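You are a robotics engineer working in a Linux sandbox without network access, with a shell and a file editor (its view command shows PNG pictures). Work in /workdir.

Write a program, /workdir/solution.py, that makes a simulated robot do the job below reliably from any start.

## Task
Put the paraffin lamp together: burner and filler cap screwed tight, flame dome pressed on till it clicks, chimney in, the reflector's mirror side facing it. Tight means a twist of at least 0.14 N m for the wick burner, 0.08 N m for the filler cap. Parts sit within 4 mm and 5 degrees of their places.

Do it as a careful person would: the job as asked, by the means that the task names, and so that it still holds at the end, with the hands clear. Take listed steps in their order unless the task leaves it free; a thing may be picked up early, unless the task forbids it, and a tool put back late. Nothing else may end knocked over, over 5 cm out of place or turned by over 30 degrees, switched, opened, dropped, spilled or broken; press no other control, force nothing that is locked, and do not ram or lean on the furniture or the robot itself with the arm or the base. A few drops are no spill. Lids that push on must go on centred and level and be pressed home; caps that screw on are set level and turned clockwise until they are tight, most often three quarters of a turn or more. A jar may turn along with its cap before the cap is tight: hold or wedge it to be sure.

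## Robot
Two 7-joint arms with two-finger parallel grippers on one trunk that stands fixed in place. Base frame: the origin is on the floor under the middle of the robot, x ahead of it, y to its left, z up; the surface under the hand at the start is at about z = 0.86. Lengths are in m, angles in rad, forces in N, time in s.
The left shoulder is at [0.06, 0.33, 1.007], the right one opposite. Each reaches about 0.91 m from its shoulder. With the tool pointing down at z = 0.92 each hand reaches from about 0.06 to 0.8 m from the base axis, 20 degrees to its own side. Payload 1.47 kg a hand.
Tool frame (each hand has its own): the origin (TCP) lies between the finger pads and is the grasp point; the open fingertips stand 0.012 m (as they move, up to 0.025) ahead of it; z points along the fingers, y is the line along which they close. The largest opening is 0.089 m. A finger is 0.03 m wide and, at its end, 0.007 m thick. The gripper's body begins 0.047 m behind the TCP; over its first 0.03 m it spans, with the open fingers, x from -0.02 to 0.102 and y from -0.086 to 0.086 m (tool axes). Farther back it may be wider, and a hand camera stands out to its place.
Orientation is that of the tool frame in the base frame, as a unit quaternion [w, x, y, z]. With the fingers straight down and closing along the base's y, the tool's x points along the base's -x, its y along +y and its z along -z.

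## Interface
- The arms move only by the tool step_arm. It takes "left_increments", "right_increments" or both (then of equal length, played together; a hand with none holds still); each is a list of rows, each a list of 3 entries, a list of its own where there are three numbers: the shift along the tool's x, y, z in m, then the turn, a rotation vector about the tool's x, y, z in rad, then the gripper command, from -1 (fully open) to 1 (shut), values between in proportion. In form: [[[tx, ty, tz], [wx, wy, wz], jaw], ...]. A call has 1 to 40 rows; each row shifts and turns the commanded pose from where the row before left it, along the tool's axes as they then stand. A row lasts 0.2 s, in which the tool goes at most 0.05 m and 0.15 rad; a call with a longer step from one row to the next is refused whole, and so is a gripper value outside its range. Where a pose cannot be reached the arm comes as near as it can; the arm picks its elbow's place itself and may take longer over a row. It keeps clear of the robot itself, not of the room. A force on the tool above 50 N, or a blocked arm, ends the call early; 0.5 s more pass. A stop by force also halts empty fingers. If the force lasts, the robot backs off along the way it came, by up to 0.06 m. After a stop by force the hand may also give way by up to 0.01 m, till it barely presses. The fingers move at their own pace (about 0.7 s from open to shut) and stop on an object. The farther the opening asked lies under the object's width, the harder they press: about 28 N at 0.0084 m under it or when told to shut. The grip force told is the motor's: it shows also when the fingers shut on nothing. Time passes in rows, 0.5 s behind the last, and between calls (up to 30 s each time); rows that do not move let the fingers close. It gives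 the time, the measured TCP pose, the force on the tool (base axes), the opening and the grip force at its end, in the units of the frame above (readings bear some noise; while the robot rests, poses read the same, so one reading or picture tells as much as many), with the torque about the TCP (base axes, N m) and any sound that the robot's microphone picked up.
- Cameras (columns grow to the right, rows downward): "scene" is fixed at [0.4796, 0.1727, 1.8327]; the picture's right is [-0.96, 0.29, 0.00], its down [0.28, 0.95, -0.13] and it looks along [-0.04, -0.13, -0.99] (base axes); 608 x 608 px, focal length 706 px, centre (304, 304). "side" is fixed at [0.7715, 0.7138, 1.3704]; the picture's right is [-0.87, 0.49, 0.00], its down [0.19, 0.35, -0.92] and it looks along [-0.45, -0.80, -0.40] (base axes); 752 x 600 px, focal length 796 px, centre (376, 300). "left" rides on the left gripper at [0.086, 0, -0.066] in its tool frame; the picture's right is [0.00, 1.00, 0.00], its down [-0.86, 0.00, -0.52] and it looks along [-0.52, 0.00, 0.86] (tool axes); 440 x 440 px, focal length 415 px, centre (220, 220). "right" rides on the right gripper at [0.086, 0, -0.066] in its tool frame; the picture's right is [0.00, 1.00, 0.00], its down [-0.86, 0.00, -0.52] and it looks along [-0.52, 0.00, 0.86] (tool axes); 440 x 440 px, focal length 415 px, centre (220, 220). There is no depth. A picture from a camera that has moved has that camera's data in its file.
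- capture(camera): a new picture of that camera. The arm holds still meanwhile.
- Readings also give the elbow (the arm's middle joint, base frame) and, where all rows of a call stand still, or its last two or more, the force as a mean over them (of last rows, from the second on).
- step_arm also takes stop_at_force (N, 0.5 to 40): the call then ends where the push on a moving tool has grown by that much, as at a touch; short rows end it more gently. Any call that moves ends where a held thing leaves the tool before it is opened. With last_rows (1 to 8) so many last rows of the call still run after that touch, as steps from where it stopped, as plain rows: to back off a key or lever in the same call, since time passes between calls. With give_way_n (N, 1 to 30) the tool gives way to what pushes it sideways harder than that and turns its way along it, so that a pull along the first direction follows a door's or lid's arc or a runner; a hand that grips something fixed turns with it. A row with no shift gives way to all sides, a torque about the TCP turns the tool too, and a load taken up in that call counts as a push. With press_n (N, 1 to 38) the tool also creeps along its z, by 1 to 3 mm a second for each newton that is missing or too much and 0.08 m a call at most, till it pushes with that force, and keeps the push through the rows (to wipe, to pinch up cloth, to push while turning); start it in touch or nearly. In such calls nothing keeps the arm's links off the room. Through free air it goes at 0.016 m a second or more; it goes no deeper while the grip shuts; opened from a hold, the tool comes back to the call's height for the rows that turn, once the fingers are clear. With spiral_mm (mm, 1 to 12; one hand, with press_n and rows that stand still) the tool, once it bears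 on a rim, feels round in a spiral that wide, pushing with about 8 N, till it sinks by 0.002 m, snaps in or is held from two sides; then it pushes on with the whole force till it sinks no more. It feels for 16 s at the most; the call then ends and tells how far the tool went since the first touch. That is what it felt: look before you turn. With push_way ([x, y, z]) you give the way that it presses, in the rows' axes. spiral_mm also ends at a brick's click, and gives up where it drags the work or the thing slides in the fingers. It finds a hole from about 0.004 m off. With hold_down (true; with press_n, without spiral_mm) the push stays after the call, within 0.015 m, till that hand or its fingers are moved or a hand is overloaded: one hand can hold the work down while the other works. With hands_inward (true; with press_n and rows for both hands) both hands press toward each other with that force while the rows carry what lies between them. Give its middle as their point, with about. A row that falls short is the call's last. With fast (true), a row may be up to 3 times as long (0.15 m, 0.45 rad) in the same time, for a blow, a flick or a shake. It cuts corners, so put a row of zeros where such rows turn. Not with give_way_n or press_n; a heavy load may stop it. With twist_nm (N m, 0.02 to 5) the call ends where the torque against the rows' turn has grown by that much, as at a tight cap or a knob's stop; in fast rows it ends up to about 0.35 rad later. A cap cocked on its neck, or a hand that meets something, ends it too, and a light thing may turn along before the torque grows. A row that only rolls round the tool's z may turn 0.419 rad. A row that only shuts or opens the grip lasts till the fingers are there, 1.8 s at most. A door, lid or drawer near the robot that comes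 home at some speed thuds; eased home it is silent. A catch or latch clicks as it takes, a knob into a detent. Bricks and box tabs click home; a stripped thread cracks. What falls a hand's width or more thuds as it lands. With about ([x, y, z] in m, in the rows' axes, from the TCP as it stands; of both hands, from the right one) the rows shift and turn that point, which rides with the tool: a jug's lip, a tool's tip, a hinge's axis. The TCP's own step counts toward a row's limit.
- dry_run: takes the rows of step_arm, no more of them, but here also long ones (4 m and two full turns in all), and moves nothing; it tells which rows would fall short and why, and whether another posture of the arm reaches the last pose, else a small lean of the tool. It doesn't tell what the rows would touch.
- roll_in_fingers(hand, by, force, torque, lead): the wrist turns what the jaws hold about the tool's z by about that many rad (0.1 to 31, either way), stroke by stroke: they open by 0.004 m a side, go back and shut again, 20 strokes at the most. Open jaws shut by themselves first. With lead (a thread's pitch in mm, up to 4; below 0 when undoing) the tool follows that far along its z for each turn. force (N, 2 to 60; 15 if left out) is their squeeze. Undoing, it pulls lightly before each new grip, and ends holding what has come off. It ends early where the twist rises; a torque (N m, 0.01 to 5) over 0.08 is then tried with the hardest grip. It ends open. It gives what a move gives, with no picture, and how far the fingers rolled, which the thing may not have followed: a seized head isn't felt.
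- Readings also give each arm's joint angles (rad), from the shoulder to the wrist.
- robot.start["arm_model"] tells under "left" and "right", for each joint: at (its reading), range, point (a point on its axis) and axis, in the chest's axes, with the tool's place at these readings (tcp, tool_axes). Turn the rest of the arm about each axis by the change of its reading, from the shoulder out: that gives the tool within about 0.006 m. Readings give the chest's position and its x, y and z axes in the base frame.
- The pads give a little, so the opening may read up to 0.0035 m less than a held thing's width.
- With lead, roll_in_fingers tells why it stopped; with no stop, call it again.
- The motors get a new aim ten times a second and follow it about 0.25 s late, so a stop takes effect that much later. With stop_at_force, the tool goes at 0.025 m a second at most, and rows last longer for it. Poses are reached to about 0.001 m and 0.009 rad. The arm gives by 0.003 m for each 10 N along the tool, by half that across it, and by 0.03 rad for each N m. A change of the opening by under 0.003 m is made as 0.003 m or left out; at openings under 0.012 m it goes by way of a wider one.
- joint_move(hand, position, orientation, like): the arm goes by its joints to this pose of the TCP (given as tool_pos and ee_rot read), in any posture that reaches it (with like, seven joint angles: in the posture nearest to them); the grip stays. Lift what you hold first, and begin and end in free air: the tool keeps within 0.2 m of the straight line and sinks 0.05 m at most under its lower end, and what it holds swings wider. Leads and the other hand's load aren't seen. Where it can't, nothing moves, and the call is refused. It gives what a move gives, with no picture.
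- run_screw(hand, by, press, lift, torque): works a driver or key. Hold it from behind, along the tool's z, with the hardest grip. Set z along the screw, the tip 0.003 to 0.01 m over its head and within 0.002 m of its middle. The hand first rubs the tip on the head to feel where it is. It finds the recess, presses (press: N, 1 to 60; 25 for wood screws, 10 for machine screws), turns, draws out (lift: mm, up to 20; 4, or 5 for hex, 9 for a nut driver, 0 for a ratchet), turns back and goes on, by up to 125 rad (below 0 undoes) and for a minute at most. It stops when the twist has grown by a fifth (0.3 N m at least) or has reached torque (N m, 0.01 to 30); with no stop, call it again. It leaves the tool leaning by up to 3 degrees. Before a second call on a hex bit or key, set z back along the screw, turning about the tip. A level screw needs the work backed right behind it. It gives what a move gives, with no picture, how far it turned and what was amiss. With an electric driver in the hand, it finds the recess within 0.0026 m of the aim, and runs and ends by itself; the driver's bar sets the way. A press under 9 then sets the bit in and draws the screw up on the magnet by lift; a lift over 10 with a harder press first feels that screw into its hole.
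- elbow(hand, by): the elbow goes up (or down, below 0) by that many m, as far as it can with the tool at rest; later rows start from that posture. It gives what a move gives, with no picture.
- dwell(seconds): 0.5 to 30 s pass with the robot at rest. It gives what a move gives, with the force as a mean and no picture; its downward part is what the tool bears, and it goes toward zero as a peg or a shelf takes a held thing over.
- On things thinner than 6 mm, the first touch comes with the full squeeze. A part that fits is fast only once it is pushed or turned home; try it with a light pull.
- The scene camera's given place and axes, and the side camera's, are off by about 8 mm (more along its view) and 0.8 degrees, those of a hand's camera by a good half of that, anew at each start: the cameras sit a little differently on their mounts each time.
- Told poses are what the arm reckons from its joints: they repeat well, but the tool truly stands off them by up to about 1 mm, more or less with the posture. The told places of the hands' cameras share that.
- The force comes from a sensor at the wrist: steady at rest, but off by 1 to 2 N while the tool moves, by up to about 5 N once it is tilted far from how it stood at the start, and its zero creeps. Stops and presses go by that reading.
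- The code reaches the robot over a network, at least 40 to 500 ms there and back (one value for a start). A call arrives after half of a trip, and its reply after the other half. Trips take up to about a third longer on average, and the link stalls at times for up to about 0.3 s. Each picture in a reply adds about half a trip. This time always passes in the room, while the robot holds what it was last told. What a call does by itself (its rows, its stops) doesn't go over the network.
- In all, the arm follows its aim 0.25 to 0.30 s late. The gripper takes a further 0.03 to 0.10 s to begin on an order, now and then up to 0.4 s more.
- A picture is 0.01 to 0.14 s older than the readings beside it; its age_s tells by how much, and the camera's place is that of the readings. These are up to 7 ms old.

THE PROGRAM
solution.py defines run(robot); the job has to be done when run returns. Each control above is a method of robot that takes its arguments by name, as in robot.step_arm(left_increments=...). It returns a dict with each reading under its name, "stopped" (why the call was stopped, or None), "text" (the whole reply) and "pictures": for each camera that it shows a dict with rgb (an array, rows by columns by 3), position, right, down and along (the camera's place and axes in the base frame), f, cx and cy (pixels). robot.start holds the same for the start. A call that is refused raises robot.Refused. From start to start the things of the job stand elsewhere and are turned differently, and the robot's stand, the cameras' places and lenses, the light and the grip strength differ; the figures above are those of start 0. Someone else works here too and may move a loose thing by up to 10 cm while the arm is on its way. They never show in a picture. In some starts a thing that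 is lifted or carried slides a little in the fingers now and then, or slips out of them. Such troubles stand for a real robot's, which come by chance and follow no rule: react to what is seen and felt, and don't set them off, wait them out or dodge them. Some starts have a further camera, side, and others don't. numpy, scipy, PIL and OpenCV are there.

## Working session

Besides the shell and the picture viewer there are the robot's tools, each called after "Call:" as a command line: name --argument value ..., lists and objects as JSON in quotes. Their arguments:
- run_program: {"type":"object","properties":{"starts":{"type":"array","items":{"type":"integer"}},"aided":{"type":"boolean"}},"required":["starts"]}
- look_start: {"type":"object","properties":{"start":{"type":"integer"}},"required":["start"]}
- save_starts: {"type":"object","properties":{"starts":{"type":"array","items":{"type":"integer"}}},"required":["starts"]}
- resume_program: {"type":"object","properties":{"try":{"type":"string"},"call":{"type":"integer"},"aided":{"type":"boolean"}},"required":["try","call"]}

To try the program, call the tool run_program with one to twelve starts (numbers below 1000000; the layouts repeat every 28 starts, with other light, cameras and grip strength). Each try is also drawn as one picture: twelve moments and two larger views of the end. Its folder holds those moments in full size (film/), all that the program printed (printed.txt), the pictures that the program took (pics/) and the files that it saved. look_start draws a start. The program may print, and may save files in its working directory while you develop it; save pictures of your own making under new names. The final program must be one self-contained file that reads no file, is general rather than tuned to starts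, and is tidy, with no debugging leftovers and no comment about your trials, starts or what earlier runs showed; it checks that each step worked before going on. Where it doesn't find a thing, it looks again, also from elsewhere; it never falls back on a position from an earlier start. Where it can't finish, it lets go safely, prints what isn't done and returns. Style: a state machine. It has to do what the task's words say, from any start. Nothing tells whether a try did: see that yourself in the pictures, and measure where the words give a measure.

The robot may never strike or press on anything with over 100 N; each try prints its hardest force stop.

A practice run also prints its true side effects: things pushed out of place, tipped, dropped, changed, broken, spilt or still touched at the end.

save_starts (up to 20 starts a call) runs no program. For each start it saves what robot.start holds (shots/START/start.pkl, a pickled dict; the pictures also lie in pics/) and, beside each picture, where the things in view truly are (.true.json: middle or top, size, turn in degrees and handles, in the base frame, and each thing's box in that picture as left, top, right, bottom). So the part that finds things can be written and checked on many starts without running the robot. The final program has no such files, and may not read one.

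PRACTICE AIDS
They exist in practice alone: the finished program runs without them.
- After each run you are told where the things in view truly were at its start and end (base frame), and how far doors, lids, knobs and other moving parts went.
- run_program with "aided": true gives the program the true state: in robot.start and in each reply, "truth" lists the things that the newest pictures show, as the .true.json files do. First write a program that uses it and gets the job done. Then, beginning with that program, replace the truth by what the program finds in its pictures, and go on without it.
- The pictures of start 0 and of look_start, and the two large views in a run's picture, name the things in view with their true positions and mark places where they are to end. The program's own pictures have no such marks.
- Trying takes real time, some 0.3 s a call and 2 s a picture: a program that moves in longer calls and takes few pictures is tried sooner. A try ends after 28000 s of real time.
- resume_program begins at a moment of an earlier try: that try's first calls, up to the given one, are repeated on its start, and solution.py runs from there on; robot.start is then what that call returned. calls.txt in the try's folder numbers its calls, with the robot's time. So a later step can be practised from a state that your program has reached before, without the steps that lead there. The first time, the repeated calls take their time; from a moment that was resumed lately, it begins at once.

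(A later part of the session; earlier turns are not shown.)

```bash
cd /workdir; cat work/devwrap.py; cat work/rp.py; cat work/t20.py; cat work/t21.py; cat work/t14.py; cat work/mv.py; cat work/ed.py
```

```text
# ======================= development wrapper =======================
import pickle as _pk, time as _tm, traceback as _tb, os as _os
np.set_printoptions(precision=4, suppress=True, linewidth=200)
_D = dict(truth={}, n=0, job=None, log=[], t0=_tm.time())
_NAMES = {'chimney': 'lamp chimney', 'reflector': 'lamp reflector', 'tank': 'lamp tank', 'board': 'lamp board'}
_LOG = open('log.txt', 'w'); _print = print
def print(*a, **k):
    _print(*a, file=_LOG, flush=True)
    if str(a[0]).startswith(('Setback', 'Not done', 'The lamp', 'Traceback')): _print(*a, flush=True)
def _say(*a): print('%6.1f' % _D['job'].rig.reading['time_s'], *a, flush=True)
def _err(thing, pose=None):
    pose = thing.pose if pose is None else pose
    if pose is None: return 'none'
    t = _D['truth'].get(_NAMES.get(thing.name, thing.name)); c = thing.centre(pose)
    s = 'at %s tilt %.1f' % (c.round(4), np.degrees(np.arccos(np.clip(pose[2, 2], -1, 1))))
    return s + (' | err %s tt %s' % (((c - t['centre']) * 1000).round(1), t.get('tilt')) if t else '')
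class _Robot:
    def __init__(s, r): s.r = r; s.start = r.start; s.Refused = r.Refused
    def __getattr__(s, k):
        f = getattr(s.r, k)
        def g(**a):
            try: o = f(**a)
            except s.r.Refused as e: _say('   REFUSED', k, str(e)[:200]); raise
            _D['n'] += 1
            if k == 'capture':
                for t in o.get('truth') or []: _D['truth'][t['name']] = t
            if o.get('stopped') or o.get('heard'): print('%6.1f' % o['time_s'], '   #%d' % _D['n'], k, 'stop:', ('TOUCH' if 'as was asked' in str(o.get('stopped')) else 'TWIST' if 'torque grew' in str(o.get('stopped')) else o.get('stopped')), 'heard:', o.get('heard'), flush=True)
            if k != 'capture': _D['log'].append((_D['n'], k, a, {x: y for x, y in o.items() if x not in ('pictures', 'truth', 'text')}))
            else: _D['pic'] = o
            return o
        return g
def _wrap(cls, name, after):
    f = getattr(cls, name)
    def g(self, *a, **k):
        r = f(self, *a, **k)
        try: after(self, r, *a, **k)
        except Exception: _tb.print_exc()
        return r
    g.__name__ = name; setattr(cls, name, g)
def _world():
    j = _D['job']; b = j.bench
    return dict(things={t.name: dict(pose=t.pose, held=t.held, mounted=getattr(t, 'mounted', 0), fastened=getattr(t, 'fastened', 0), done=getattr(t, 'done', 0)) for t in (b.board, b.tank, *b.parts)},
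                mounts={c: m.change.copy() for c, m in j.eyes.mounts.items()}, palettes={c: (p.board, p.table) for c, p in j.eyes.palettes.items()},
                reading={x: y for x, y in j.rig.reading.items() if x not in ('pictures', 'truth', 'text')}, truth=dict(_D['truth']),
                load={h: l and (l.part.name, tuple(l.grasp)) for h, l in j.rig.load.items()})
def _looked(self, view, camera):
    view.n = _D['n']; _os.makedirs('views', exist_ok=True)
    _pk.dump(dict(n=view.n, camera=camera, state=_D.get('state'), pic=_D['pic']['pictures'][camera], **_world()), open('views/%04d.pkl' % view.n, 'wb'))
_wrap(Eyes, 'look', _looked)
_wrap(Eyes, 'calibrate', lambda s, r: (_say('  tank', _err(s.bench.tank), 'yaw %.2f' % np.degrees(rotation_vector(s.bench.tank.pose)[2])), [_say('  mount', c, (m.change * 1000).round(1)) for c, m in s.mounts.items()]))
_wrap(Eyes, 'shows', lambda s, r, p, pose, views: _say('  shows', p.name, r, [(v.n, round(float(sighting(p, pose, [v], s.bench.things([p])).agreement), 2)) for v in views], _err(p, pose)))
_wrap(Eyes, 'inspect', lambda s, r, p, pose: r or _say('  rejected', p.name, '#%d' % _D['n'], _err(p, pose)))
_wrap(Eyes, 'confirm', lambda s, r, p, h: _say('  confirm', '#%d' % _D['n'], None if r is None else (r * 1000).round(1), _err(p)))
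_wrap(Eyes, 'measure', lambda s, r, p, g, views, host: _say('  measure', round(float(r), 2), [(v.n, round(float(sighting(p, p.pose, [v], s.bench.things()).agreement), 2)) for v in views], 'misfit', (np.array(p.misfit(p.pose, host.pose @ (STAND if host is s.bench.board else p.seat))) * [1000, 1000, 57.3]).round(1), _err(p), '| tank', _err(s.bench.tank).split('|')[-1]))
_wrap(Eyes, 'is_still_there', lambda s, r, p, v: r or _say('  gone', p.name, v.n))
_wrap(Planner, 'plan', lambda s, r, p, *a, **k: _say('  plan', r and (r.hand, round(float(r.cost), 1), 'tool tilt %.0f' % np.degrees(np.arccos(-r.pick.path[2][2, 2])), 'lean %.0f' % np.degrees(np.arccos(-r.grasp.pose[2, 2])), round(r.grasp.width, 4), None if r.spot is None else r.spot[:3, 3].round(2))))
_wrap(Planner, 'clearing', lambda s, r, p: _say('  clearing', r and (r.hand, r.part.name, round(float(r.cost), 1))))
_wrap(Planner, 'stroke', lambda s, r, *a: _say('  stroke', r and (r.hand, round(float(r.span), 2))))
_wrap(Rig, 'relax', lambda s, r, h, o: _D['state'] == 'screw' and _say('  twists', [x[3][h + '_wrist_torque'][2] for x in _D['log'][-16:]]))
_wrap(Rig, 'hold', lambda s, r, h, p, w: _say('  hold', h, s.width(h), 'part in tool', (inv(s.load[h].grasp.pose)[:3, 3] * 1000).round(1), inv(s.load[h].grasp.pose)[:3, 2].round(3)))
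def _state(name):
    f = getattr(Job, name)
    def g(self):
        _D['state'] = name; _say(name.upper(), self.part and self.part.name, '#%d' % _D['n'], '(%.0f s real)' % (_tm.time() - _D['t0']))
        if name in ('choose', 'report'): _pk.dump(dict(empty=np.packbits(self.bench.clutter.empty), **_world()), open('state%04d.pkl' % _D['n'], 'wb'))
        if name == 'release': _say('  height %.1f' % (1000 * (self.part.pose[2, 3] - self.goal()[2, 3])), self.rig.force(self.hand))
        if name in _STOP and (_STOP[name] is None or self.part.name == _STOP[name]): return None
        return f(self)
    g.__name__ = name; setattr(Job, name, g)
for _n in _STATES: _state(_n)
_hop = Rig.hop
def _drop(self, hand, start, goal, splits=3):
    load = self.load[hand]
    if load and load.part.name in _STOP.get('drop', []) and _D['state'] == 'carry':
        _STOP['drop'].remove(load.part.name); _hop(self, hand, start, start + self.random.uniform(0.05, 0.7) * (goal - start))
        _say('  TEST: letting go at', self.tool(hand)[:3, 3]); self.grip(hand, self.width(hand) + 0.02); self.settle(); self.grip(hand, 0)
    return _hop(self, hand, start, goal, splits)
Rig.hop = _drop
def run(robot):
    _D['job'] = job = Job(_Robot(robot))
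    job.bench.parts.sort(key=lambda p: p.name != _STOP.get('first'))
    try: job.run()
    except Exception: print(_tb.format_exc())
    _pk.dump(_D['log'], open('calls.pkl', 'wb'))
from dev import *
exec(src())
np.set_printoptions(precision=4,suppress=True,linewidth=200)
import glob
class R:
    class Refused(Exception): pass
def rundir(r): return sorted(glob.glob('/workdir/runs/%s'%(r.replace('_','_start') if '_' in r else r+'*')))[0]
def restore(j,d):
    b=j.bench; j.rig.reading=d['reading']
    for t in (b.board,b.tank,*b.parts):
        for k,x in d['things'][t.name].items(): setattr(t,k,x)
    for c,m in d['mounts'].items(): j.eyes.mounts[c].change=m.copy()
    for c,(bo,ta) in d['palettes'].items():
        p=Palette.__new__(Palette); p.board,p.table=bo,ta; j.eyes.palettes[c]=p
    for h,l in d['load'].items(): j.rig.load[h]=l and Load([p for p in b.parts if p.name==l[0]][0],Grasp(*l[1]))
    for h in HANDS: j.rig.aim[h]=j.rig.tool(h)
    if 'empty' in d: b.clutter.empty=np.unpackbits(d['empty'])[:b.clutter.empty.size].reshape(b.clutter.empty.shape)>0; b.clutter.rebuild(b.things())
def job(r):
    rb=R(); s=int(rundir(r).split('start')[-1]); rb.start=load(s%28 if s%28!=3 else 31); return Job(rb)
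def rec(r,n): return pickle.load(open(rundir(r)+'/views/%04d.pkl'%n,'rb'))
def view(j,r,n,sort=False):
    d=rec(r,n); restore(j,d); rig=j.rig
    v=View(d['pic'],j.eyes.mounts[d['camera']],[(Gripper.at(rig.width(h)),rig.tool(h)) for h in HANDS],np.vstack([rig.balls(h) for h in HANDS])); v.n=n; v.d=d; v.camera=d['camera']
    if sort: v.masks=j.eyes.palettes[d['camera']].sort(v,j.bench.board)
    return v
def calls(r): return pickle.load(open(rundir(r)+'/calls.pkl','rb'))
if __name__=='__main__':
    r=sys.argv[1]; j=job(r); ims=[]; N=eval(sys.argv[2])
    for n in N:
        v=view(j,r,n); T=j.bench.things()
        ims.append(overlay(v,[(t,t.pose) for t in T],np.array(v.rgb.shape[:2])/2,v.rgb.shape[0]/2,out=int(sys.argv[4]) if len(sys.argv)>4 else 600,others=T,raw=len(sys.argv)>5))
    mont(ims,int(sys.argv[3]) if len(sys.argv)>3 else 3,'m.png',N)
from t17 import *
def at(r,state,n):
    j=job(r); restore(j,pickle.load(open(rundir(r)+'/state%04d.pkl'%state,'rb')))
    N=sorted(int(f[-8:-4]) for f in glob.glob(rundir(r)+'/views/*.pkl')); restore(j,rec(r,min(x for x in N if x>n)))
    j.rig.reading=[c for c in calls(r) if c[0]<=n][-1][3]; j.bench.wary=False; j.bench.clutter.rebuild(j.bench.things()); return j
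if __name__=='__main__':
    j=at('017_19',int(sys.argv[1]),216); rig=j.rig; h='left'; arm=rig.arms[h]; q=rig.joints(h); print(q,rig.tool(h),rig.joints('right'),rig.tool('right'))
    E=np.vstack([q,rig.exits(h,q[None])]); print(rig.hand_room(h,arm.forward(E)[0],rig.width(h)),rig.arm_room(h,E),rig.hand_room(h,arm.forward(E)[0],rig.width(h),alone=True),rig.arm_room(h,E,alone=True))
    for h in HANDS:
      for k in range(3):
        t0=time.time(); R=rig.route(h,rig.PARKED[h],True); print(h,R is not None and len(R),time.time()-t0)
from t17 import *
for a in sys.argv[1:]:
    r,n,k=a.split(':'); j=job(r); restore(j,pickle.load(open(rundir(r)+'/state%04d.pkl'%int(n),'rb'))); print(a); trial(j,j.bench.parts[int(k)])
from rp import *
def why(j,p,pose,gap=PICK_GAP,top=14):
    rig=j.rig; pl=j.planner; rows=[]
    for n,g in enumerate(p.grasps):
        tools=pose@np.array([yaw(s) for s in p.spins])@g.pose; paths=pl.path(tools)
        for h in HANDS:
            room=np.array([rig.hand_room(h,paths[:,k],g.width+gap,skip=[p],alone=True) for k in range(5)])
            for i in np.flatnonzero(room.min(0)>-0.004):
                arm=rig.arms[h]; ok=[]; ar=[]
                for k in range(5):
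                    q,good=arm.solve(np.tile(paths[i,k],(4,1,1)),arm.seeds(paths[i,k][None])[0]); ok.append(int(good.any())); ar.append(rig.arm_room(h,q[good],[p],True).max() if good.any() else -1)
                rows.append((sum(ok)*0.01+min(room[:,i].min(),0.005),h,n,'lean %.0f'%np.degrees(np.arctan2(-g.pose[0,2],-g.pose[2,2])),'w %.0f'%(g.width*1000),'z',tools[i][:3,2].round(2),'y',tools[i][:3,1].round(2),'room',(room[:,i]*1000).round(0),ok,(np.array(ar)*1000).round(0)))
    rows.sort(key=lambda r:-r[0]); print(len(rows))
    for r in rows[:top]: print(*r[1:])
if __name__=='__main__':
    r=sys.argv[1]; j=job(r); restore(j,pickle.load(open(rundir(r)+'/state%04d.pkl'%int(sys.argv[2]),'rb'))); p=j.bench.parts[int(sys.argv[3])]
    why(j,p,p.pose)
from rp import *
# usage: mv.py cols size run:n[:zoom[:part]] ...
ims=[]; J={}; A=sys.argv[3:]
for a in A:
    r,n,*z=a.split(':'); j=J.setdefault(r,None) or job(r); J[r]=j; v=view(j,r,int(n)); T=j.bench.things(); S=v.rgb.shape[0]
    c=np.array(v.rgb.shape[:2])/2
    if len(z)>1: c=v.project(np.array([[t for k,t in v.d['truth'].items() if z[1] in k][0]['centre']]))[0]
    ims.append(overlay(v,[(t,t.pose) for t in T],c,S/2/abs(float(z[0]) if z else 1),out=int(sys.argv[2]),others=T,raw=not(z and float(z[0])<0)))
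mont(ims,int(sys.argv[1]),'m.png',A)
def sub(f,a,b):
    s=open('/workdir/src/'+f).read(); assert s.count(a)==1,(f,a,s.count(a)); open('/workdir/src/'+f,'w').write(s.replace(a,b))
def cut(f,a,b,new):
    s=open('/workdir/src/'+f).read(); assert s.count(a)==1,(f,a,s.count(a)); i=s.index(a); k=s.index(b,i+1) if b else len(s); open('/workdir/src/'+f,'w').write(s[:i]+new+s[k:])
```

```bash
cd /workdir; for r in 51 53 ; do echo == $r; tail -n 45 runs/019_start$r/log.txt | cut -c1-220; done
```

```text
== 51
1146.7   plan None
1151.9   plan None
1158.4   plan None
1158.4   clearing None
1158.4   plan None
1158.4   clearing None
Setback: no hand can get at the reflector.
1158.4 RECOVER reflector #575 (1593 s real)
1158.4 SURVEY reflector #575 (1593 s real)
1164.5 CHOOSE reflector #579 (1599 s real)
1164.5   plan None
1171.5   plan None
1176.8   plan None
1183.5   plan None
1183.5   clearing None
1183.5   plan None
1183.5   clearing None
Setback: no hand can get at the reflector.
1183.5 RECOVER reflector #589 (1621 s real)
1183.5 SURVEY reflector #589 (1621 s real)
1189.4 CHOOSE reflector #593 (1628 s real)
1189.4   plan None
1196.8   plan None
1202.0   plan None
1207.7   plan None
1207.7   clearing None
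1207.7   plan None
1207.7   clearing None
Setback: no hand can get at the reflector.
1207.7 RECOVER reflector #603 (1649 s real)
1207.7 SURVEY reflector #603 (1649 s real)
1212.9 CHOOSE reflector #607 (1654 s real)
1212.9   plan None
1219.1   plan None
1224.2   plan None
1231.6   plan None
1231.6   clearing None
1231.6   plan None
1231.6   clearing None
Setback: no hand can get at the reflector.
1231.6 RECOVER reflector #617 (1675 s real)
1231.6 SURVEY reflector #617 (1675 s real)
1231.6 FINISH reflector #617 (1675 s real)
1236.3 REPORT reflector #619 (1679 s real)
Not done: reflector.
== 53
1235.8   plan None
1248.3   plan None
1256.4   plan None
1256.4   clearing None
1256.4   plan None
1256.4   clearing None
Setback: no hand can get at the reflector.
1256.4 RECOVER reflector #634 (2112 s real)
1256.4 SURVEY reflector #634 (2112 s real)
1262.9 CHOOSE reflector #638 (2121 s real)
1262.9   plan None
1270.1   plan None
1281.9   plan None
1289.8   plan None
1289.8   clearing None
1289.8   plan None
1289.8   clearing None
Setback: no hand can get at the reflector.
1289.8 RECOVER reflector #654 (2162 s real)
1289.8 SURVEY reflector #654 (2162 s real)
1296.3 CHOOSE reflector #658 (2172 s real)
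1296.3   plan None
1303.5   plan None
1315.6   plan None
1323.5   plan None
1323.5   clearing None
1323.5   plan None
1323.5   clearing None
Setback: no hand can get at the reflector.
1323.5 RECOVER reflector #674 (2213 s real)
1323.5 SURVEY reflector #674 (2213 s real)
1329.3 CHOOSE reflector #678 (2222 s real)
1329.3   plan None
1336.3   plan None
1347.6   plan None
1355.5   plan None
1355.5   clearing None
1355.5   plan None
1355.5   clearing None
Setback: no hand can get at the reflector.
1355.5 RECOVER reflector #694 (2259 s real)
1355.5 SURVEY reflector #694 (2259 s real)
1355.5 FINISH reflector #694 (2259 s real)
1359.4 REPORT reflector #696 (2264 s real)
Not done: wick burner, flame dome, chimney, reflector.
```

```bash
cd /workdir; r=51; grep -n "TEST" runs/019_start$r/log.txt; awk '/TEST/{c++} c>=5' runs/019_start$r/log.txt | head -n 50 | cut -c1-200
```

```text
18: 182.2   TEST: letting go at [ 0.6341 -0.1223  0.9745]
50: 419.2   TEST: letting go at [0.5888 0.1565 0.9532]
82: 688.0   TEST: letting go at [0.6922 0.0639 0.9769]
115: 846.6   TEST: letting go at [0.5175 0.1939 1.0723]
143: 983.2   TEST: letting go at [0.6419 0.1589 1.0627]
 983.2   TEST: letting go at [0.6419 0.1589 1.0627]
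Setback: the reflector slipped out.
 987.0 RECOVER reflector #479 (1399 s real)
 988.5 SURVEY reflector #480 (1400 s real)
1004.0   rejected reflector #489 at [0.6475 0.1797 0.9504] tilt 0.0 | err [114.5  23.7  71.4] tt 90
1017.4   shows reflector True [(492, 0.81), (496, 0.68)] at [0.5326 0.1568 0.879 ] tilt 89.9 | err [-0.4  0.8 -0. ] tt 90
1017.4 CHOOSE reflector #496 (1435 s real)
1017.4   plan ('left', 7.2, 'tool tilt 1', 'lean 90', 0.0196, array([ 0.38, -0.15,  1.  ]))
1017.4 PICK reflector #496 (1438 s real)
1029.4   confirm #501 [-0.1 -0.1  0.9] at [0.5326 0.1568 0.879 ] tilt 89.9 | err [-0.4  0.8 -0. ] tt 90
1035.7    #504 step_arm stop: stopped in row 1 (left hand): the held thing left the tool; the commanded pose is now the measured one heard: None
Setback: the fingers missed the reflector.
1037.1 RECOVER reflector #505 (1456 s real)
1039.7 SURVEY reflector #506 (1459 s real)
1053.5   rejected reflector #515 at [0.6475 0.1797 0.9504] tilt 0.0 | err [118.5  39.7  71.4] tt 90
1067.2   shows reflector True [(518, 0.78), (522, 0.82)] at [0.529  0.1405 0.8801] tilt 89.8 | err [0.  0.5 1.1] tt 90
1067.2 CHOOSE reflector #522 (1497 s real)
1067.2   plan None
1076.5   plan None
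1082.5   plan None
1088.2   plan None
1088.2   clearing None
1088.2   plan None
1088.2   clearing None
Setback: no hand can get at the reflector.
1088.2 RECOVER reflector #533 (1519 s real)
1088.2 SURVEY reflector #533 (1519 s real)
1094.2 CHOOSE reflector #537 (1525 s real)
1094.2   plan None
1100.4   plan None
1105.4   plan None
1112.2   plan None
1112.2   clearing None
1112.2   plan None
1112.2   clearing None
Setback: no hand can get at the reflector.
1112.2 RECOVER reflector #547 (1543 s real)
1112.2 SURVEY reflector #547 (1543 s real)
1117.2 CHOOSE reflector #551 (1549 s real)
1117.2   plan None
1124.3   plan None
1129.4   plan None
1135.3   plan None
1135.3   clearing None
1135.3   plan None
1135.3   clearing None
Setback: no hand can get at the reflector.
1135.3 RECOVER reflector #561 (1568 s real)
1135.3 SURVEY reflector #561 (1568 s real)
1140.5 CHOOSE reflector #565 (1574 s real)
```

```bash
cd /workdir; r=53; grep -n "TEST" runs/019_start$r/log.txt; awk '/TEST/{c++} c>=1' runs/019_start$r/log.txt | head -n 50 | cut -c1-260
```

```text
40: 371.9   TEST: letting go at [ 0.4096 -0.1923  0.9845]
179: 664.0   TEST: letting go at [ 0.6163 -0.3258  0.9715]
231: 957.4   TEST: letting go at [0.5943 0.1191 1.0505]
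 371.9   TEST: letting go at [ 0.4096 -0.1923  0.9845]
Setback: the wick burner slipped out.
 375.6 RECOVER wick burner #206 (494 s real)
 376.8 SURVEY wick burner #207 (496 s real)
 399.6   shows wick burner True [(215, 0.76), (219, 0.8)] at [ 0.5057 -0.1428  0.8974] tilt 157.9 | err [1.7 3.2 0.4] tt 158
 399.6 CHOOSE wick burner #219 (525 s real)
 399.6   plan ('left', 34.2, 'tool tilt 8', 'lean 150', 0.0576, array([ 0.34, -0.25,  0.91]))
 399.6 PICK wick burner #219 (533 s real)
 422.4   confirm #227 [-0.3  0.6 -0.2] at [ 0.5057 -0.1428  0.8974] tilt 157.9 | err [1.7 3.2 0.4] tt 158
 429.1   hold left 0.0571 part in tool [ 10.   -0.  -18.1] [-0.5    0.     0.866]
 430.4 CARRY wick burner #231 (566 s real)
 431.6 LOWER wick burner #232 (568 s real)
 436.4    #234 step_arm stop: TOUCH heard: None
 436.4 RELEASE wick burner #234 (576 s real)
 436.4   height -0.3 [ 0.1 -0.3  0.2]
 439.2 SURVEY wick burner #236 (580 s real)
 456.6   shows wick burner True [(243, 0.7), (246, 0.72)] at [ 0.3355 -0.2394  0.8855] tilt 157.7 | err [1.5 2.6 0.5] tt 158
 456.6 CHOOSE wick burner #246 (613 s real)
 456.6   plan ('left', 4.4, 'tool tilt 53', 'lean 105', 0.0576, array([ 0.3 , -0.02,  0.88]))
 456.6 PICK wick burner #246 (617 s real)
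 471.8   confirm #253 [ 0.1 -1.  -0.2] at [ 0.3355 -0.2394  0.8855] tilt 157.7 | err [1.5 3.6 0.5] tt 158
 477.6   hold left 0.0576 part in tool [28.7  0.   4.3] [-0.966  0.     0.259]
 479.0 CARRY wick burner #257 (648 s real)
 483.0 LOWER wick burner #259 (654 s real)
 487.0    #261 step_arm stop: TOUCH heard: None
 487.0 RELEASE wick burner #261 (660 s real)
 487.0   height 10.1 [ 0.2  0.  -0.4]
 489.8 SURVEY wick burner #263 (664 s real)
 503.5   rejected wick burner #271 at [0.28   0.     0.8876] tilt 75.0 | err [ 38.  -33.    2.6] tt 158
 516.8   shows wick burner True [(274, 0.68), (278, 0.75)] at [0.2408 0.036  0.8851] tilt 157.4 | err [-1.2  3.   0.1] tt 158
 516.8 CHOOSE wick burner #278 (717 s real)
 516.8   plan ('right', 4.9, 'tool tilt 37', 'lean 120', 0.0576, array([ 0.3 , -0.02,  0.88]))
 516.8 PICK wick burner #278 (720 s real)
 522.7    REFUSED joint_move it found no way there; nothing moved
 523.8    REFUSED joint_move it found no way there; nothing moved
 524.7    REFUSED joint_move it found no way there; nothing moved
 525.6    REFUSED joint_move it found no way there; nothing moved
 526.8    REFUSED joint_move it found no way there; nothing moved
 526.8    REFUSED joint_move it found no way there; nothing moved
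 527.8    REFUSED joint_move it found no way there; nothing moved
 528.7    REFUSED joint_move it found no way there; nothing moved
 529.6    REFUSED joint_move it found no way there; nothing moved
 530.7    REFUSED joint_move it found no way there; nothing moved
 530.7    REFUSED joint_move it found no way there; nothing moved
 530.7    REFUSED joint_move it found no way there; nothing moved
Setback: the right arm refused a move.
 530.7 RECOVER wick burner #287 (741 s real)
 530.7 SURVEY wick burner #287 (741 s real)
 537.1 CHOOSE wick burner #291 (751 s real)
 537.1   plan ('right', 4.9, 'tool tilt 37', 'lean 120', 0.0576, array([ 0.3 , -0.02,  0.88]))
```

```bash
cd /workdir; for r in 53 60 61 64; do echo == $r; tac runs/019_start$r/log.txt | awk '{print} /TEST/{exit}' | tac | grep -v "RECOVER\|SURVEY\|clearing None" | head -n 32 | cut -c1-190; done
```

```text
== 53
 957.4   TEST: letting go at [0.5943 0.1191 1.0505]
Setback: the reflector slipped out.
 983.4   shows reflector False [(534, 0.11), (538, 0.52)] at [0.6199 0.1434 0.8755] tilt 95.6 | err [-39.1   8.4  -9.5] tt 104
 989.3   shows reflector False [(534, 0.44), (538, 0.66), (541, 0.66)] at [0.6309 0.152  0.896 ] tilt 76.3 | err [-28.1  17.   11. ] tt 104
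1018.3   shows reflector False [(534, 0.61), (538, 0.66), (541, 0.69), (544, 0.64)] at [0.631  0.1519 0.8963] tilt 76.3 | err [-28.   16.9  11.3] tt 104
1018.3   rejected reflector #544 at [0.5987 0.1303 0.9504] tilt 0.0 | err [-60.3  -4.7  65.4] tt 104
1057.4   shows reflector True [(547, 0.79), (550, 0.78)] at [0.6609 0.134  0.8879] tilt 104.1 | err [ 1.9 -1.   2.9] tt 104
1057.4 CHOOSE reflector #550 (1752 s real)
1057.4   plan ('left', 7.5, 'tool tilt 14', 'lean 90', 0.0196, array([0.38, 0.15, 1.  ]))
1057.4 PICK reflector #550 (1754 s real)
1067.3   confirm #554 [ 1.5 -0.4  0.3] at [0.6609 0.134  0.8879] tilt 104.1 | err [ 1.9 -1.   2.9] tt 104
Setback: the fingers missed the reflector.
1096.7   shows reflector False [(568, 0.09), (572, 0.48)] at [0.6192 0.1388 0.8803] tilt 88.1 | err [-41.8  -0.2   4.3] tt 96
1102.5   shows reflector False [(568, 0.41), (572, 0.12), (575, 0.26)] at [0.6282 0.1506 0.9022] tilt 79.4 | err [-32.8  11.6  26.2] tt 96
1132.9   shows reflector False [(568, 0.41), (572, 0.13), (575, 0.26), (578, 0.37)] at [0.6278 0.1509 0.9017] tilt 79.9 | err [-33.2  11.9  25.7] tt 96
1132.9   rejected reflector #578 at [0.5987 0.1303 0.9504] tilt 0.0 | err [-62.3  -8.7  74.4] tt 96
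1171.8   shows reflector True [(581, 0.72), (584, 0.85)] at [0.6609 0.1391 0.8772] tilt 96.2 | err [-0.1  0.1  1.2] tt 96
1171.8 CHOOSE reflector #584 (1981 s real)
1171.8   plan None
1177.8   plan None
1181.9   plan None
1189.5   plan None
1189.5   plan None
Setback: no hand can get at the reflector.
1194.6 CHOOSE reflector #598 (2016 s real)
1194.6   plan None
1202.5   plan None
1214.4   plan None
1222.3   plan None
1222.3   plan None
Setback: no hand can get at the reflector.
1228.8 CHOOSE reflector #618 (2069 s real)
== 60
 944.0   TEST: letting go at [0.6427 0.1218 1.0533]
 945.1    #505 step_arm stop: None heard: thud
 946.2    #506 dwell stop: None heard: thud
Setback: the reflector slipped out.
 963.0   rejected reflector #518 at [0.648  0.1299 0.9504] tilt 0.0 | err [-49.   20.9  59.4] tt 117
 985.0   shows reflector False [(522, 0.38), (529, 0.27)] at [0.6988 0.0931 0.8793] tilt 86.0 | err [  1.8 -15.9 -11.7] tt 117
 994.5   shows reflector False [(522, 0.45), (529, 0.3), (533, 0.25)] at [0.6871 0.087  0.9063] tilt 94.2 | err [ -9.9 -22.   15.3] tt 117
1030.0   shows reflector True [(522, 0.7), (529, 0.56), (533, 0.56), (539, 0.62)] at [0.6965 0.1091 0.892 ] tilt 117.4 | err [-0.5  0.1  1. ] tt 117
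1030.0 CHOOSE reflector #539 (1489 s real)
1030.0   plan None
1064.3   plan None
1069.8   plan None
1076.4   plan None
1076.4   plan None
Setback: no hand can get at the reflector.
1082.9 CHOOSE reflector #556 (1538 s real)
1082.9   plan None
1088.4   plan None
1092.0   plan None
1099.2   plan None
1099.2   plan None
Setback: no hand can get at the reflector.
1105.3 CHOOSE reflector #571 (1562 s real)
1105.3   plan None
1111.7   plan None
1115.6   plan None
1122.8   plan None
1122.8   plan None
Setback: no hand can get at the reflector.
1129.1 CHOOSE reflector #586 (1586 s real)
1129.1   plan None
1135.6   plan None
== 61
1041.3   TEST: letting go at [0.592  0.2151 1.0589]
Setback: the reflector slipped out.
1060.5   rejected reflector #516 at [0.5975 0.2299 0.9504] tilt 0.0 | err [-42.5  67.9  71.4] tt 92
1074.2   shows reflector True [(520, 0.77), (523, 0.68)] at [0.6389 0.1616 0.8795] tilt 93.0 | err [-1.1 -0.4  0.5] tt 92
1074.2 CHOOSE reflector #523 (1485 s real)
1074.2   plan ('left', 7.4, 'tool tilt 3', 'lean 90', 0.0196, array([0.38, 0.15, 1.  ]))
1074.2 PICK reflector #523 (1487 s real)
1084.2   confirm #528 [ 0.8 -0.4  0.2] at [0.6389 0.1616 0.8795] tilt 93.0 | err [-1.1 -0.4  0.5] tt 92
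1089.9   hold left 0.0199 part in tool [-35.    0.   23.8] [1. 0. 0.]
1091.4 CARRY reflector #532 (1505 s real)
1094.8    #533 joint_move stop: stopped (left hand): the held thing left the tool; the commanded pose is now the measured one heard: thud
Setback: the reflector slipped out.
1109.6   rejected reflector #543 at [0.5975 0.2299 0.9504] tilt 0.0 | err [-39.5  64.9  71.4] tt 93
1123.1   shows reflector True [(547, 0.73), (550, 0.67)] at [0.6359 0.165  0.8802] tilt 93.3 | err [-1.1  0.   1.2] tt 93
1123.1 CHOOSE reflector #550 (1544 s real)
1123.1   plan ('left', 7.6, 'tool tilt 4', 'lean 90', 0.0196, array([0.38, 0.15, 1.  ]))
1123.1 PICK reflector #550 (1545 s real)
1131.2   confirm #554 [ 1.  -0.4  0.3] at [0.6359 0.165  0.8802] tilt 93.3 | err [-1.1  0.   1.2] tt 93
1136.7   hold left 0.0199 part in tool [-5. -0. 23.] [1. 0. 0.]
1138.2 CARRY reflector #558 (1560 s real)
1146.1 CHOOSE reflector #561 (1572 s real)
1146.1   plan ('right', 2.1, 'tool tilt 60', 'lean 60', 0.0137, None)
1146.1 PICK reflector #561 (1572 s real)
1158.4   confirm #567 [-0.6  0.9  0.2] at [0.3766 0.147  1.1237] tilt 0.0 | err [-0.4 -0.  -1.3] tt 1
1167.0   hold right 0.0137 part in tool [-90.9   4.8  71.5] [ 0.866  0.    -0.5  ]
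1168.5 CARRY reflector #573 (1607 s real)
Setback: no clear way for the right arm.
1168.5 SET_DOWN reflector #573 (1618 s real)
1168.5 CARRY reflector #573 (1618 s real)
Setback: no clear way for the right arm.
1168.5 SET_DOWN reflector #573 (1626 s real)
1168.5 CARRY reflector #573 (1626 s real)
== 64
1055.4   TEST: letting go at [0.6417 0.2655 1.0578]
Setback: the reflector slipped out.
1075.4   rejected reflector #503 at [0.6478 0.2798 0.9504] tilt 0.0 | err [-76.2 133.8  77.4] tt 87
1087.6   shows reflector True [(506, 0.72), (510, 0.78)] at [0.7231 0.145  0.8739] tilt 87.7 | err [-0.9 -1.   0.9] tt 87
1087.6 CHOOSE reflector #510 (1509 s real)
1087.6   plan ('left', 7.1, 'tool tilt 6', 'lean 90', 0.0196, array([0.38, 0.15, 1.  ]))
1087.6 PICK reflector #510 (1511 s real)
1095.2   confirm #514 [0.4 1.6 0.5] at [0.7231 0.145  0.8739] tilt 87.7 | err [-0.9 -1.   0.9] tt 87
1100.4    #516 step_arm stop: TOUCH heard: None
Setback: the hand met something on its way to the reflector.
1108.9 CHOOSE reflector #521 (1531 s real)
1108.9   plan ('left', 7.1, 'tool tilt 6', 'lean 90', 0.0196, array([0.38, 0.15, 1.  ]))
1108.9 PICK reflector #521 (1534 s real)
1116.7   confirm #525 [0.2 1.6 0.5] at [0.7232 0.1449 0.8739] tilt 87.7 | err [-0.8 -1.1  0.9] tt 87
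1121.8    #527 step_arm stop: TOUCH heard: None
Setback: the hand met something on its way to the reflector.
1130.3 CHOOSE reflector #532 (1554 s real)
1130.3   plan ('left', 7.1, 'tool tilt 6', 'lean 90', 0.0196, array([0.38, 0.15, 1.  ]))
1130.3 PICK reflector #532 (1556 s real)
1138.5   confirm #536 [0.3 1.6 0.3] at [0.7231 0.145  0.8739] tilt 87.7 | err [-0.9 -1.   0.9] tt 87
1144.2    #538 step_arm stop: TOUCH heard: None
Setback: the hand met something on its way to the reflector.
1152.7 CHOOSE reflector #543 (1578 s real)
1152.7   plan ('left', 7.1, 'tool tilt 6', 'lean 90', 0.0196, array([0.38, 0.15, 1.  ]))
1152.7 PICK reflector #543 (1580 s real)
1161.0   confirm #547 [0.4 1.6 0.4] at [0.7231 0.145  0.8739] tilt 87.7 | err [-0.9 -1.   0.9] tt 87
1167.0    #549 step_arm stop: TOUCH heard: None
Setback: the hand met something on its way to the reflector.
1175.5 CHOOSE reflector #554 (1602 s real)
1175.5   plan ('left', 7.1, 'tool tilt 6', 'lean 90', 0.0196, array([0.38, 0.15, 1.  ]))
1175.5 PICK reflector #554 (1606 s real)
1184.1   confirm #558 [0.2 1.3 0.6] at [0.7232 0.145  0.8739] tilt 87.7 | err [-0.8 -1.   0.9] tt 87
```

```bash
cd /workdir/work; export OMP_NUM_THREADS=1; python mv.py 4 440 019_51:496 019_51:501 019_51:522 019_53:550 019_53:554 019_53:584 019_60:522 019_60:539 019_61:528 019_61:554 019_64:510 019_64:514 && echo ok
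```

```text
ok
```

View /workdir/work/m.png

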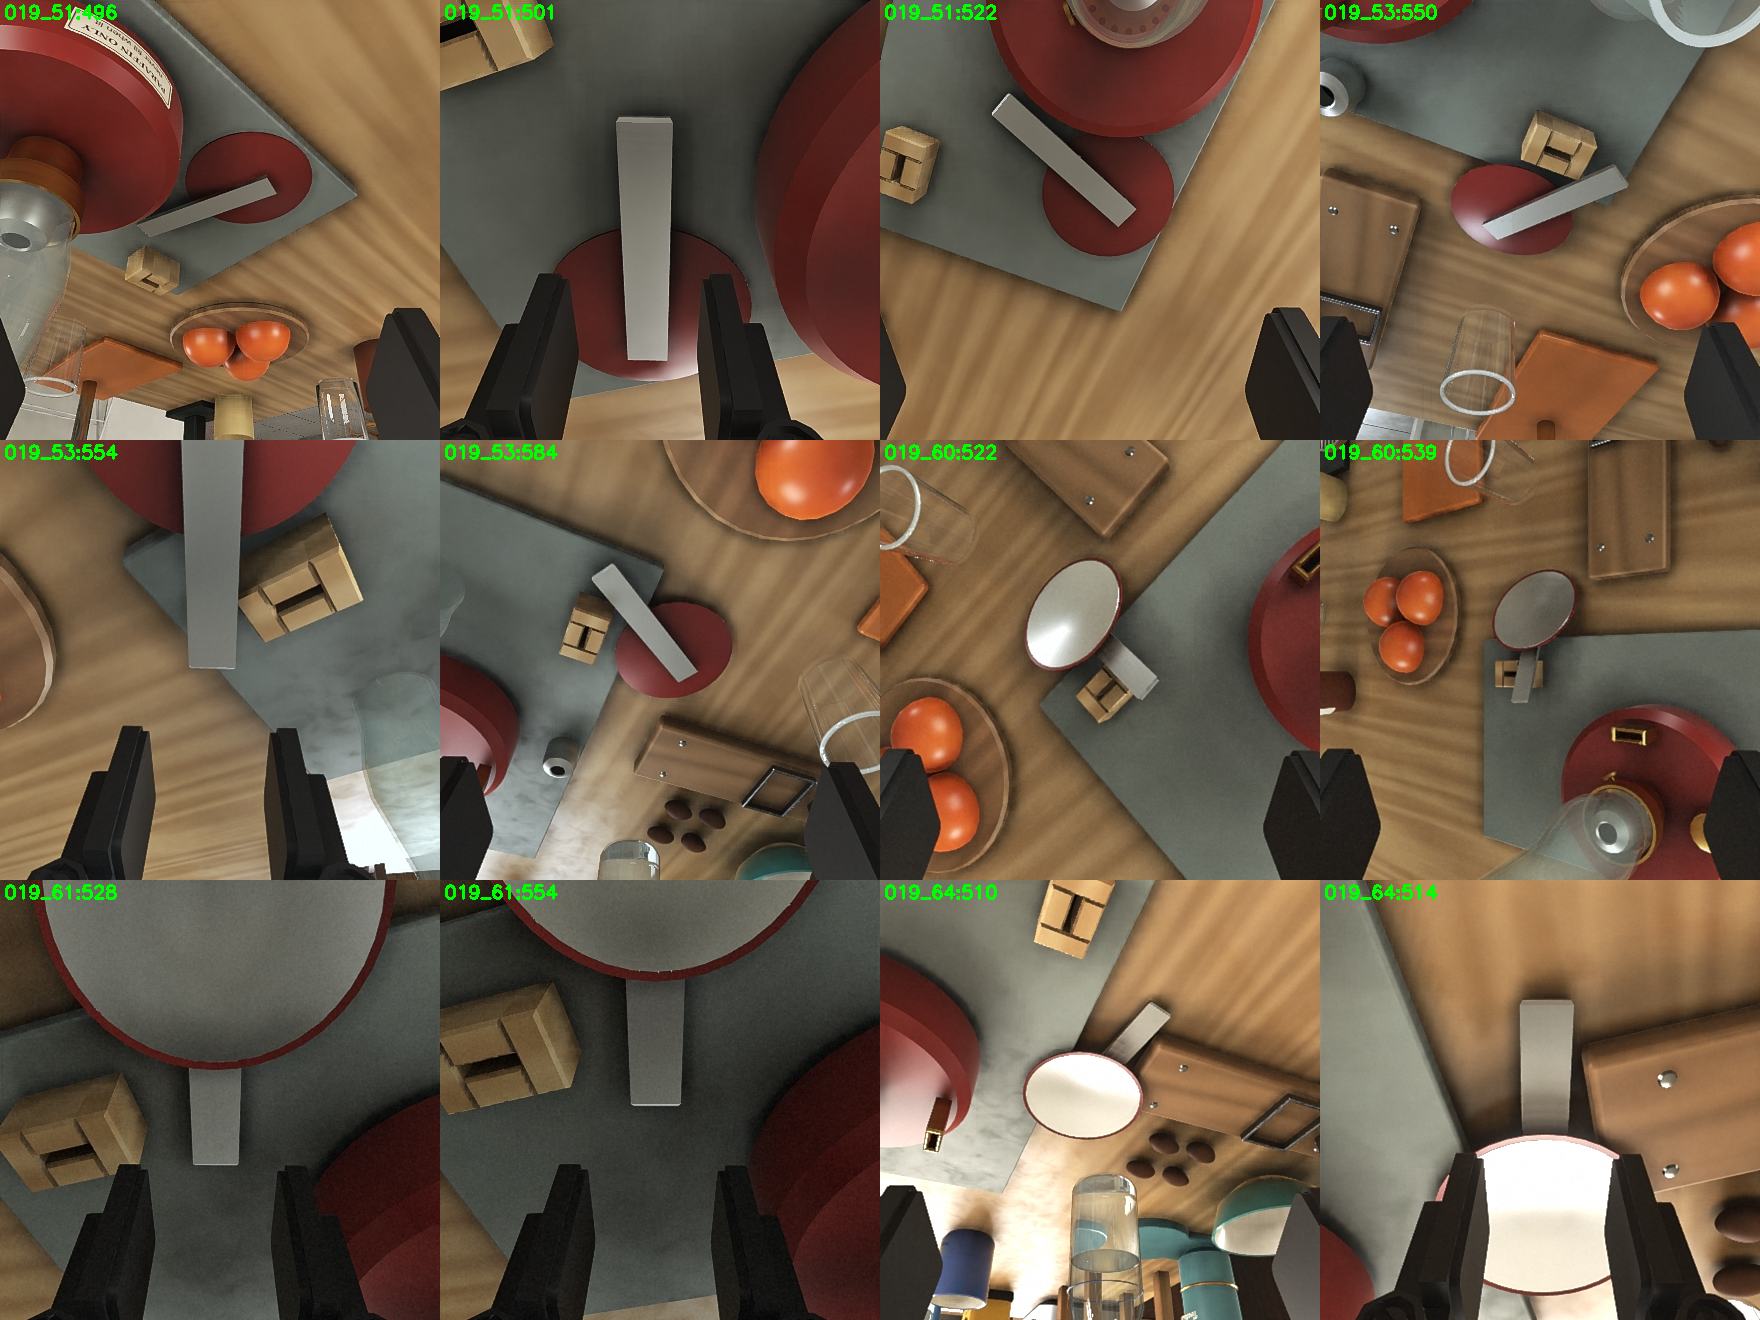

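```bash
cd /workdir/work; export OMP_NUM_THREADS=1; cat t10.py; python t10.py 019_51 500 506 | cut -c1-250; python t10.py 019_53 553 559| cut -c1-250;  python t10.py 019_61 528 534| cut -c1-250; python t10.py 019_61 554 560| cut -c1-250; grep -h "slipped out" ../runs/0{0,1}*/log.txt | sort | uniq -c; for d in ../runs/0*/; do if ! grep -q TEST $d/log.txt 2>/dev/null; then grep -H "slipped out" $d/log.txt 2>/dev/null; fi; done; ls ../runs | wc -l
```

```text
from rp import *
r=sys.argv[1]; a,b=int(sys.argv[2]),int(sys.argv[3])
for n,k,arg,o in calls(r):
    if a<=n<=b:
        h=arg.get('hand') or ('left' if 'left_increments' in arg else 'right')
        print(n,k[:5],h[0],np.round(arg.get('position',[]),3),'pos',np.round(o[h+'_tool_pos'],3),'q',np.round(o[h+'_joint angles'],2),'F',o[h+'_wrist_force'],'w',o[h+'_gripper_width'],(o['stopped'] or '')[:20])
500 dwell r [] pos [ 0.172 -0.524  1.258] q [-1.01 -0.55 -0.02  1.65 -0.01  2.1   0.02] F [-0.1, -0.2, 0.4] w 0.0446 
502 step_ l [] pos [0.574 0.143 0.969] q [ 0.38  0.26 -0.02  1.7  -0.01  1.18  0.06] F [-0.4, 0.2, -0.3] w 0.0335 
503 step_ l [] pos [0.574 0.144 0.908] q [ 0.37  0.31 -0.02  1.81 -0.01  1.03  0.06] F [-0.5, 0.7, -0.4] w 0.0335 
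504 step_ l [] pos [0.573 0.144 0.91 ] q [ 0.37  0.31 -0.02  1.81 -0.01  1.03  0.06] F [-1.5, 0.4, 1.9] w 0.0 stopped in row 1 (le
505 step_ l [] pos [0.573 0.144 0.91 ] q [ 0.37  0.31 -0.02  1.81 -0.01  1.03  0.06] F [-0.4, 0.9, 1.4] w 0.0338 
506 step_ l [] pos [0.574 0.142 0.967] q [ 0.37  0.26 -0.02  1.7  -0.02  1.18  0.06] F [-0.7, 0.6, -0.5] w 0.0338 
553 dwell r [] pos [ 0.173 -0.523  1.258] q [-1.02 -0.55 -0.01  1.65 -0.01  2.1   0.02] F [-0.2, 0.2, -0.7] w 0.0888 
555 step_ l [] pos [0.62  0.162 0.992] q [ 0.33  0.68 -0.04  0.98 -0.01  1.73 -0.26] F [-0.2, -0.4, -0.4] w 0.0336 
556 step_ l [] pos [0.607 0.169 0.934] q [ 0.33  0.59 -0.04  1.28 -0.02  1.51 -0.26] F [-0.5, -0.4, -0.6] w 0.0336 
557 step_ l [] pos [0.607 0.169 0.934] q [ 0.33  0.59 -0.04  1.28 -0.02  1.51 -0.26] F [-0.4, -0.4, -0.4] w 0.0 
558 step_ l [] pos [0.607 0.169 0.934] q [ 0.33  0.59 -0.04  1.28 -0.02  1.51 -0.26] F [-0.5, -0.6, -0.3] w 0.0341 
559 step_ l [] pos [0.62  0.162 0.991] q [ 0.33  0.66 -0.04  1.   -0.02  1.72 -0.26] F [-0.4, 0.0, -0.5] w 0.0341 
529 step_ l [] pos [0.602 0.173 0.96 ] q [ 0.3   0.37 -0.03  1.57  0.02  1.25 -0.01] F [0.6, -0.1, 0.1] w 0.0336 
530 step_ l [] pos [0.598 0.174 0.9  ] q [ 0.3   0.4  -0.02  1.7   0.02  1.1  -0.02] F [0.4, -0.4, -0.1] w 0.0336 
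531 step_ l [] pos [0.598 0.174 0.9  ] q [ 0.3   0.4  -0.02  1.7   0.02  1.1  -0.02] F [0.5, -0.4, 0.1] w 0.0199 
532 step_ l [] pos [0.599 0.174 0.946] q [ 0.3   0.36 -0.02  1.62  0.02  1.21 -0.01] F [0.5, -0.2, -0.8] w 0.0199 
533 joint l [0.599 0.174 1.005] pos [0.6   0.175 1.006] q [ 0.29  0.34 -0.02  1.48  0.02  1.38 -0.01] F [0.5, -0.5, -0.4] w 0.0 stopped (left hand):
534 step_ l [] pos [0.6   0.175 1.006] q [ 0.29  0.34 -0.02  1.48  0.02  1.38 -0.01] F [0.4, -0.3, -0.2] w 0.0149 
555 step_ l [] pos [0.57  0.184 0.962] q [0.21 0.25 0.07 1.73 0.01 1.22 0.02] F [0.5, -0.2, -0.1] w 0.0336 
556 step_ l [] pos [0.565 0.183 0.902] q [0.21 0.29 0.07 1.85 0.01 1.06 0.02] F [0.6, -0.3, 0.0] w 0.0336 
557 step_ l [] pos [0.566 0.183 0.903] q [0.21 0.29 0.07 1.85 0.01 1.06 0.02] F [0.6, -0.6, 0.0] w 0.0199 
558 step_ l [] pos [0.565 0.184 0.947] q [0.21 0.25 0.07 1.77 0.01 1.18 0.02] F [0.5, -0.2, -0.9] w 0.0199 
559 joint l [0.46  0.216 1.06 ] pos [0.46  0.216 1.059] q [ 0.39 -0.15 -0.05  1.92 -0.1   1.45 -0.18] F [0.6, 0.0, -0.7] w 0.0199 
560 joint l [0.386 0.206 1.005] pos [0.386 0.206 1.005] q [ 0.79 -0.07  0.02  2.14 -0.64  1.68  1.13] F [0.7, 2.2, -0.3] w 0.0199 
      9 Setback: the chimney slipped out.
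      8 Setback: the filler cap slipped out.
      7 Setback: the flame dome slipped out.
     14 Setback: the reflector slipped out.
     10 Setback: the wick burner slipped out.
../runs/017_start18//log.txt:Setback: the wick burner slipped out.
../runs/017_start22//log.txt:Setback: the wick burner slipped out.
../runs/017_start9//log.txt:Setback: the chimney slipped out.
58grep: ../runs/00*/log.txt: No such file or directory
```

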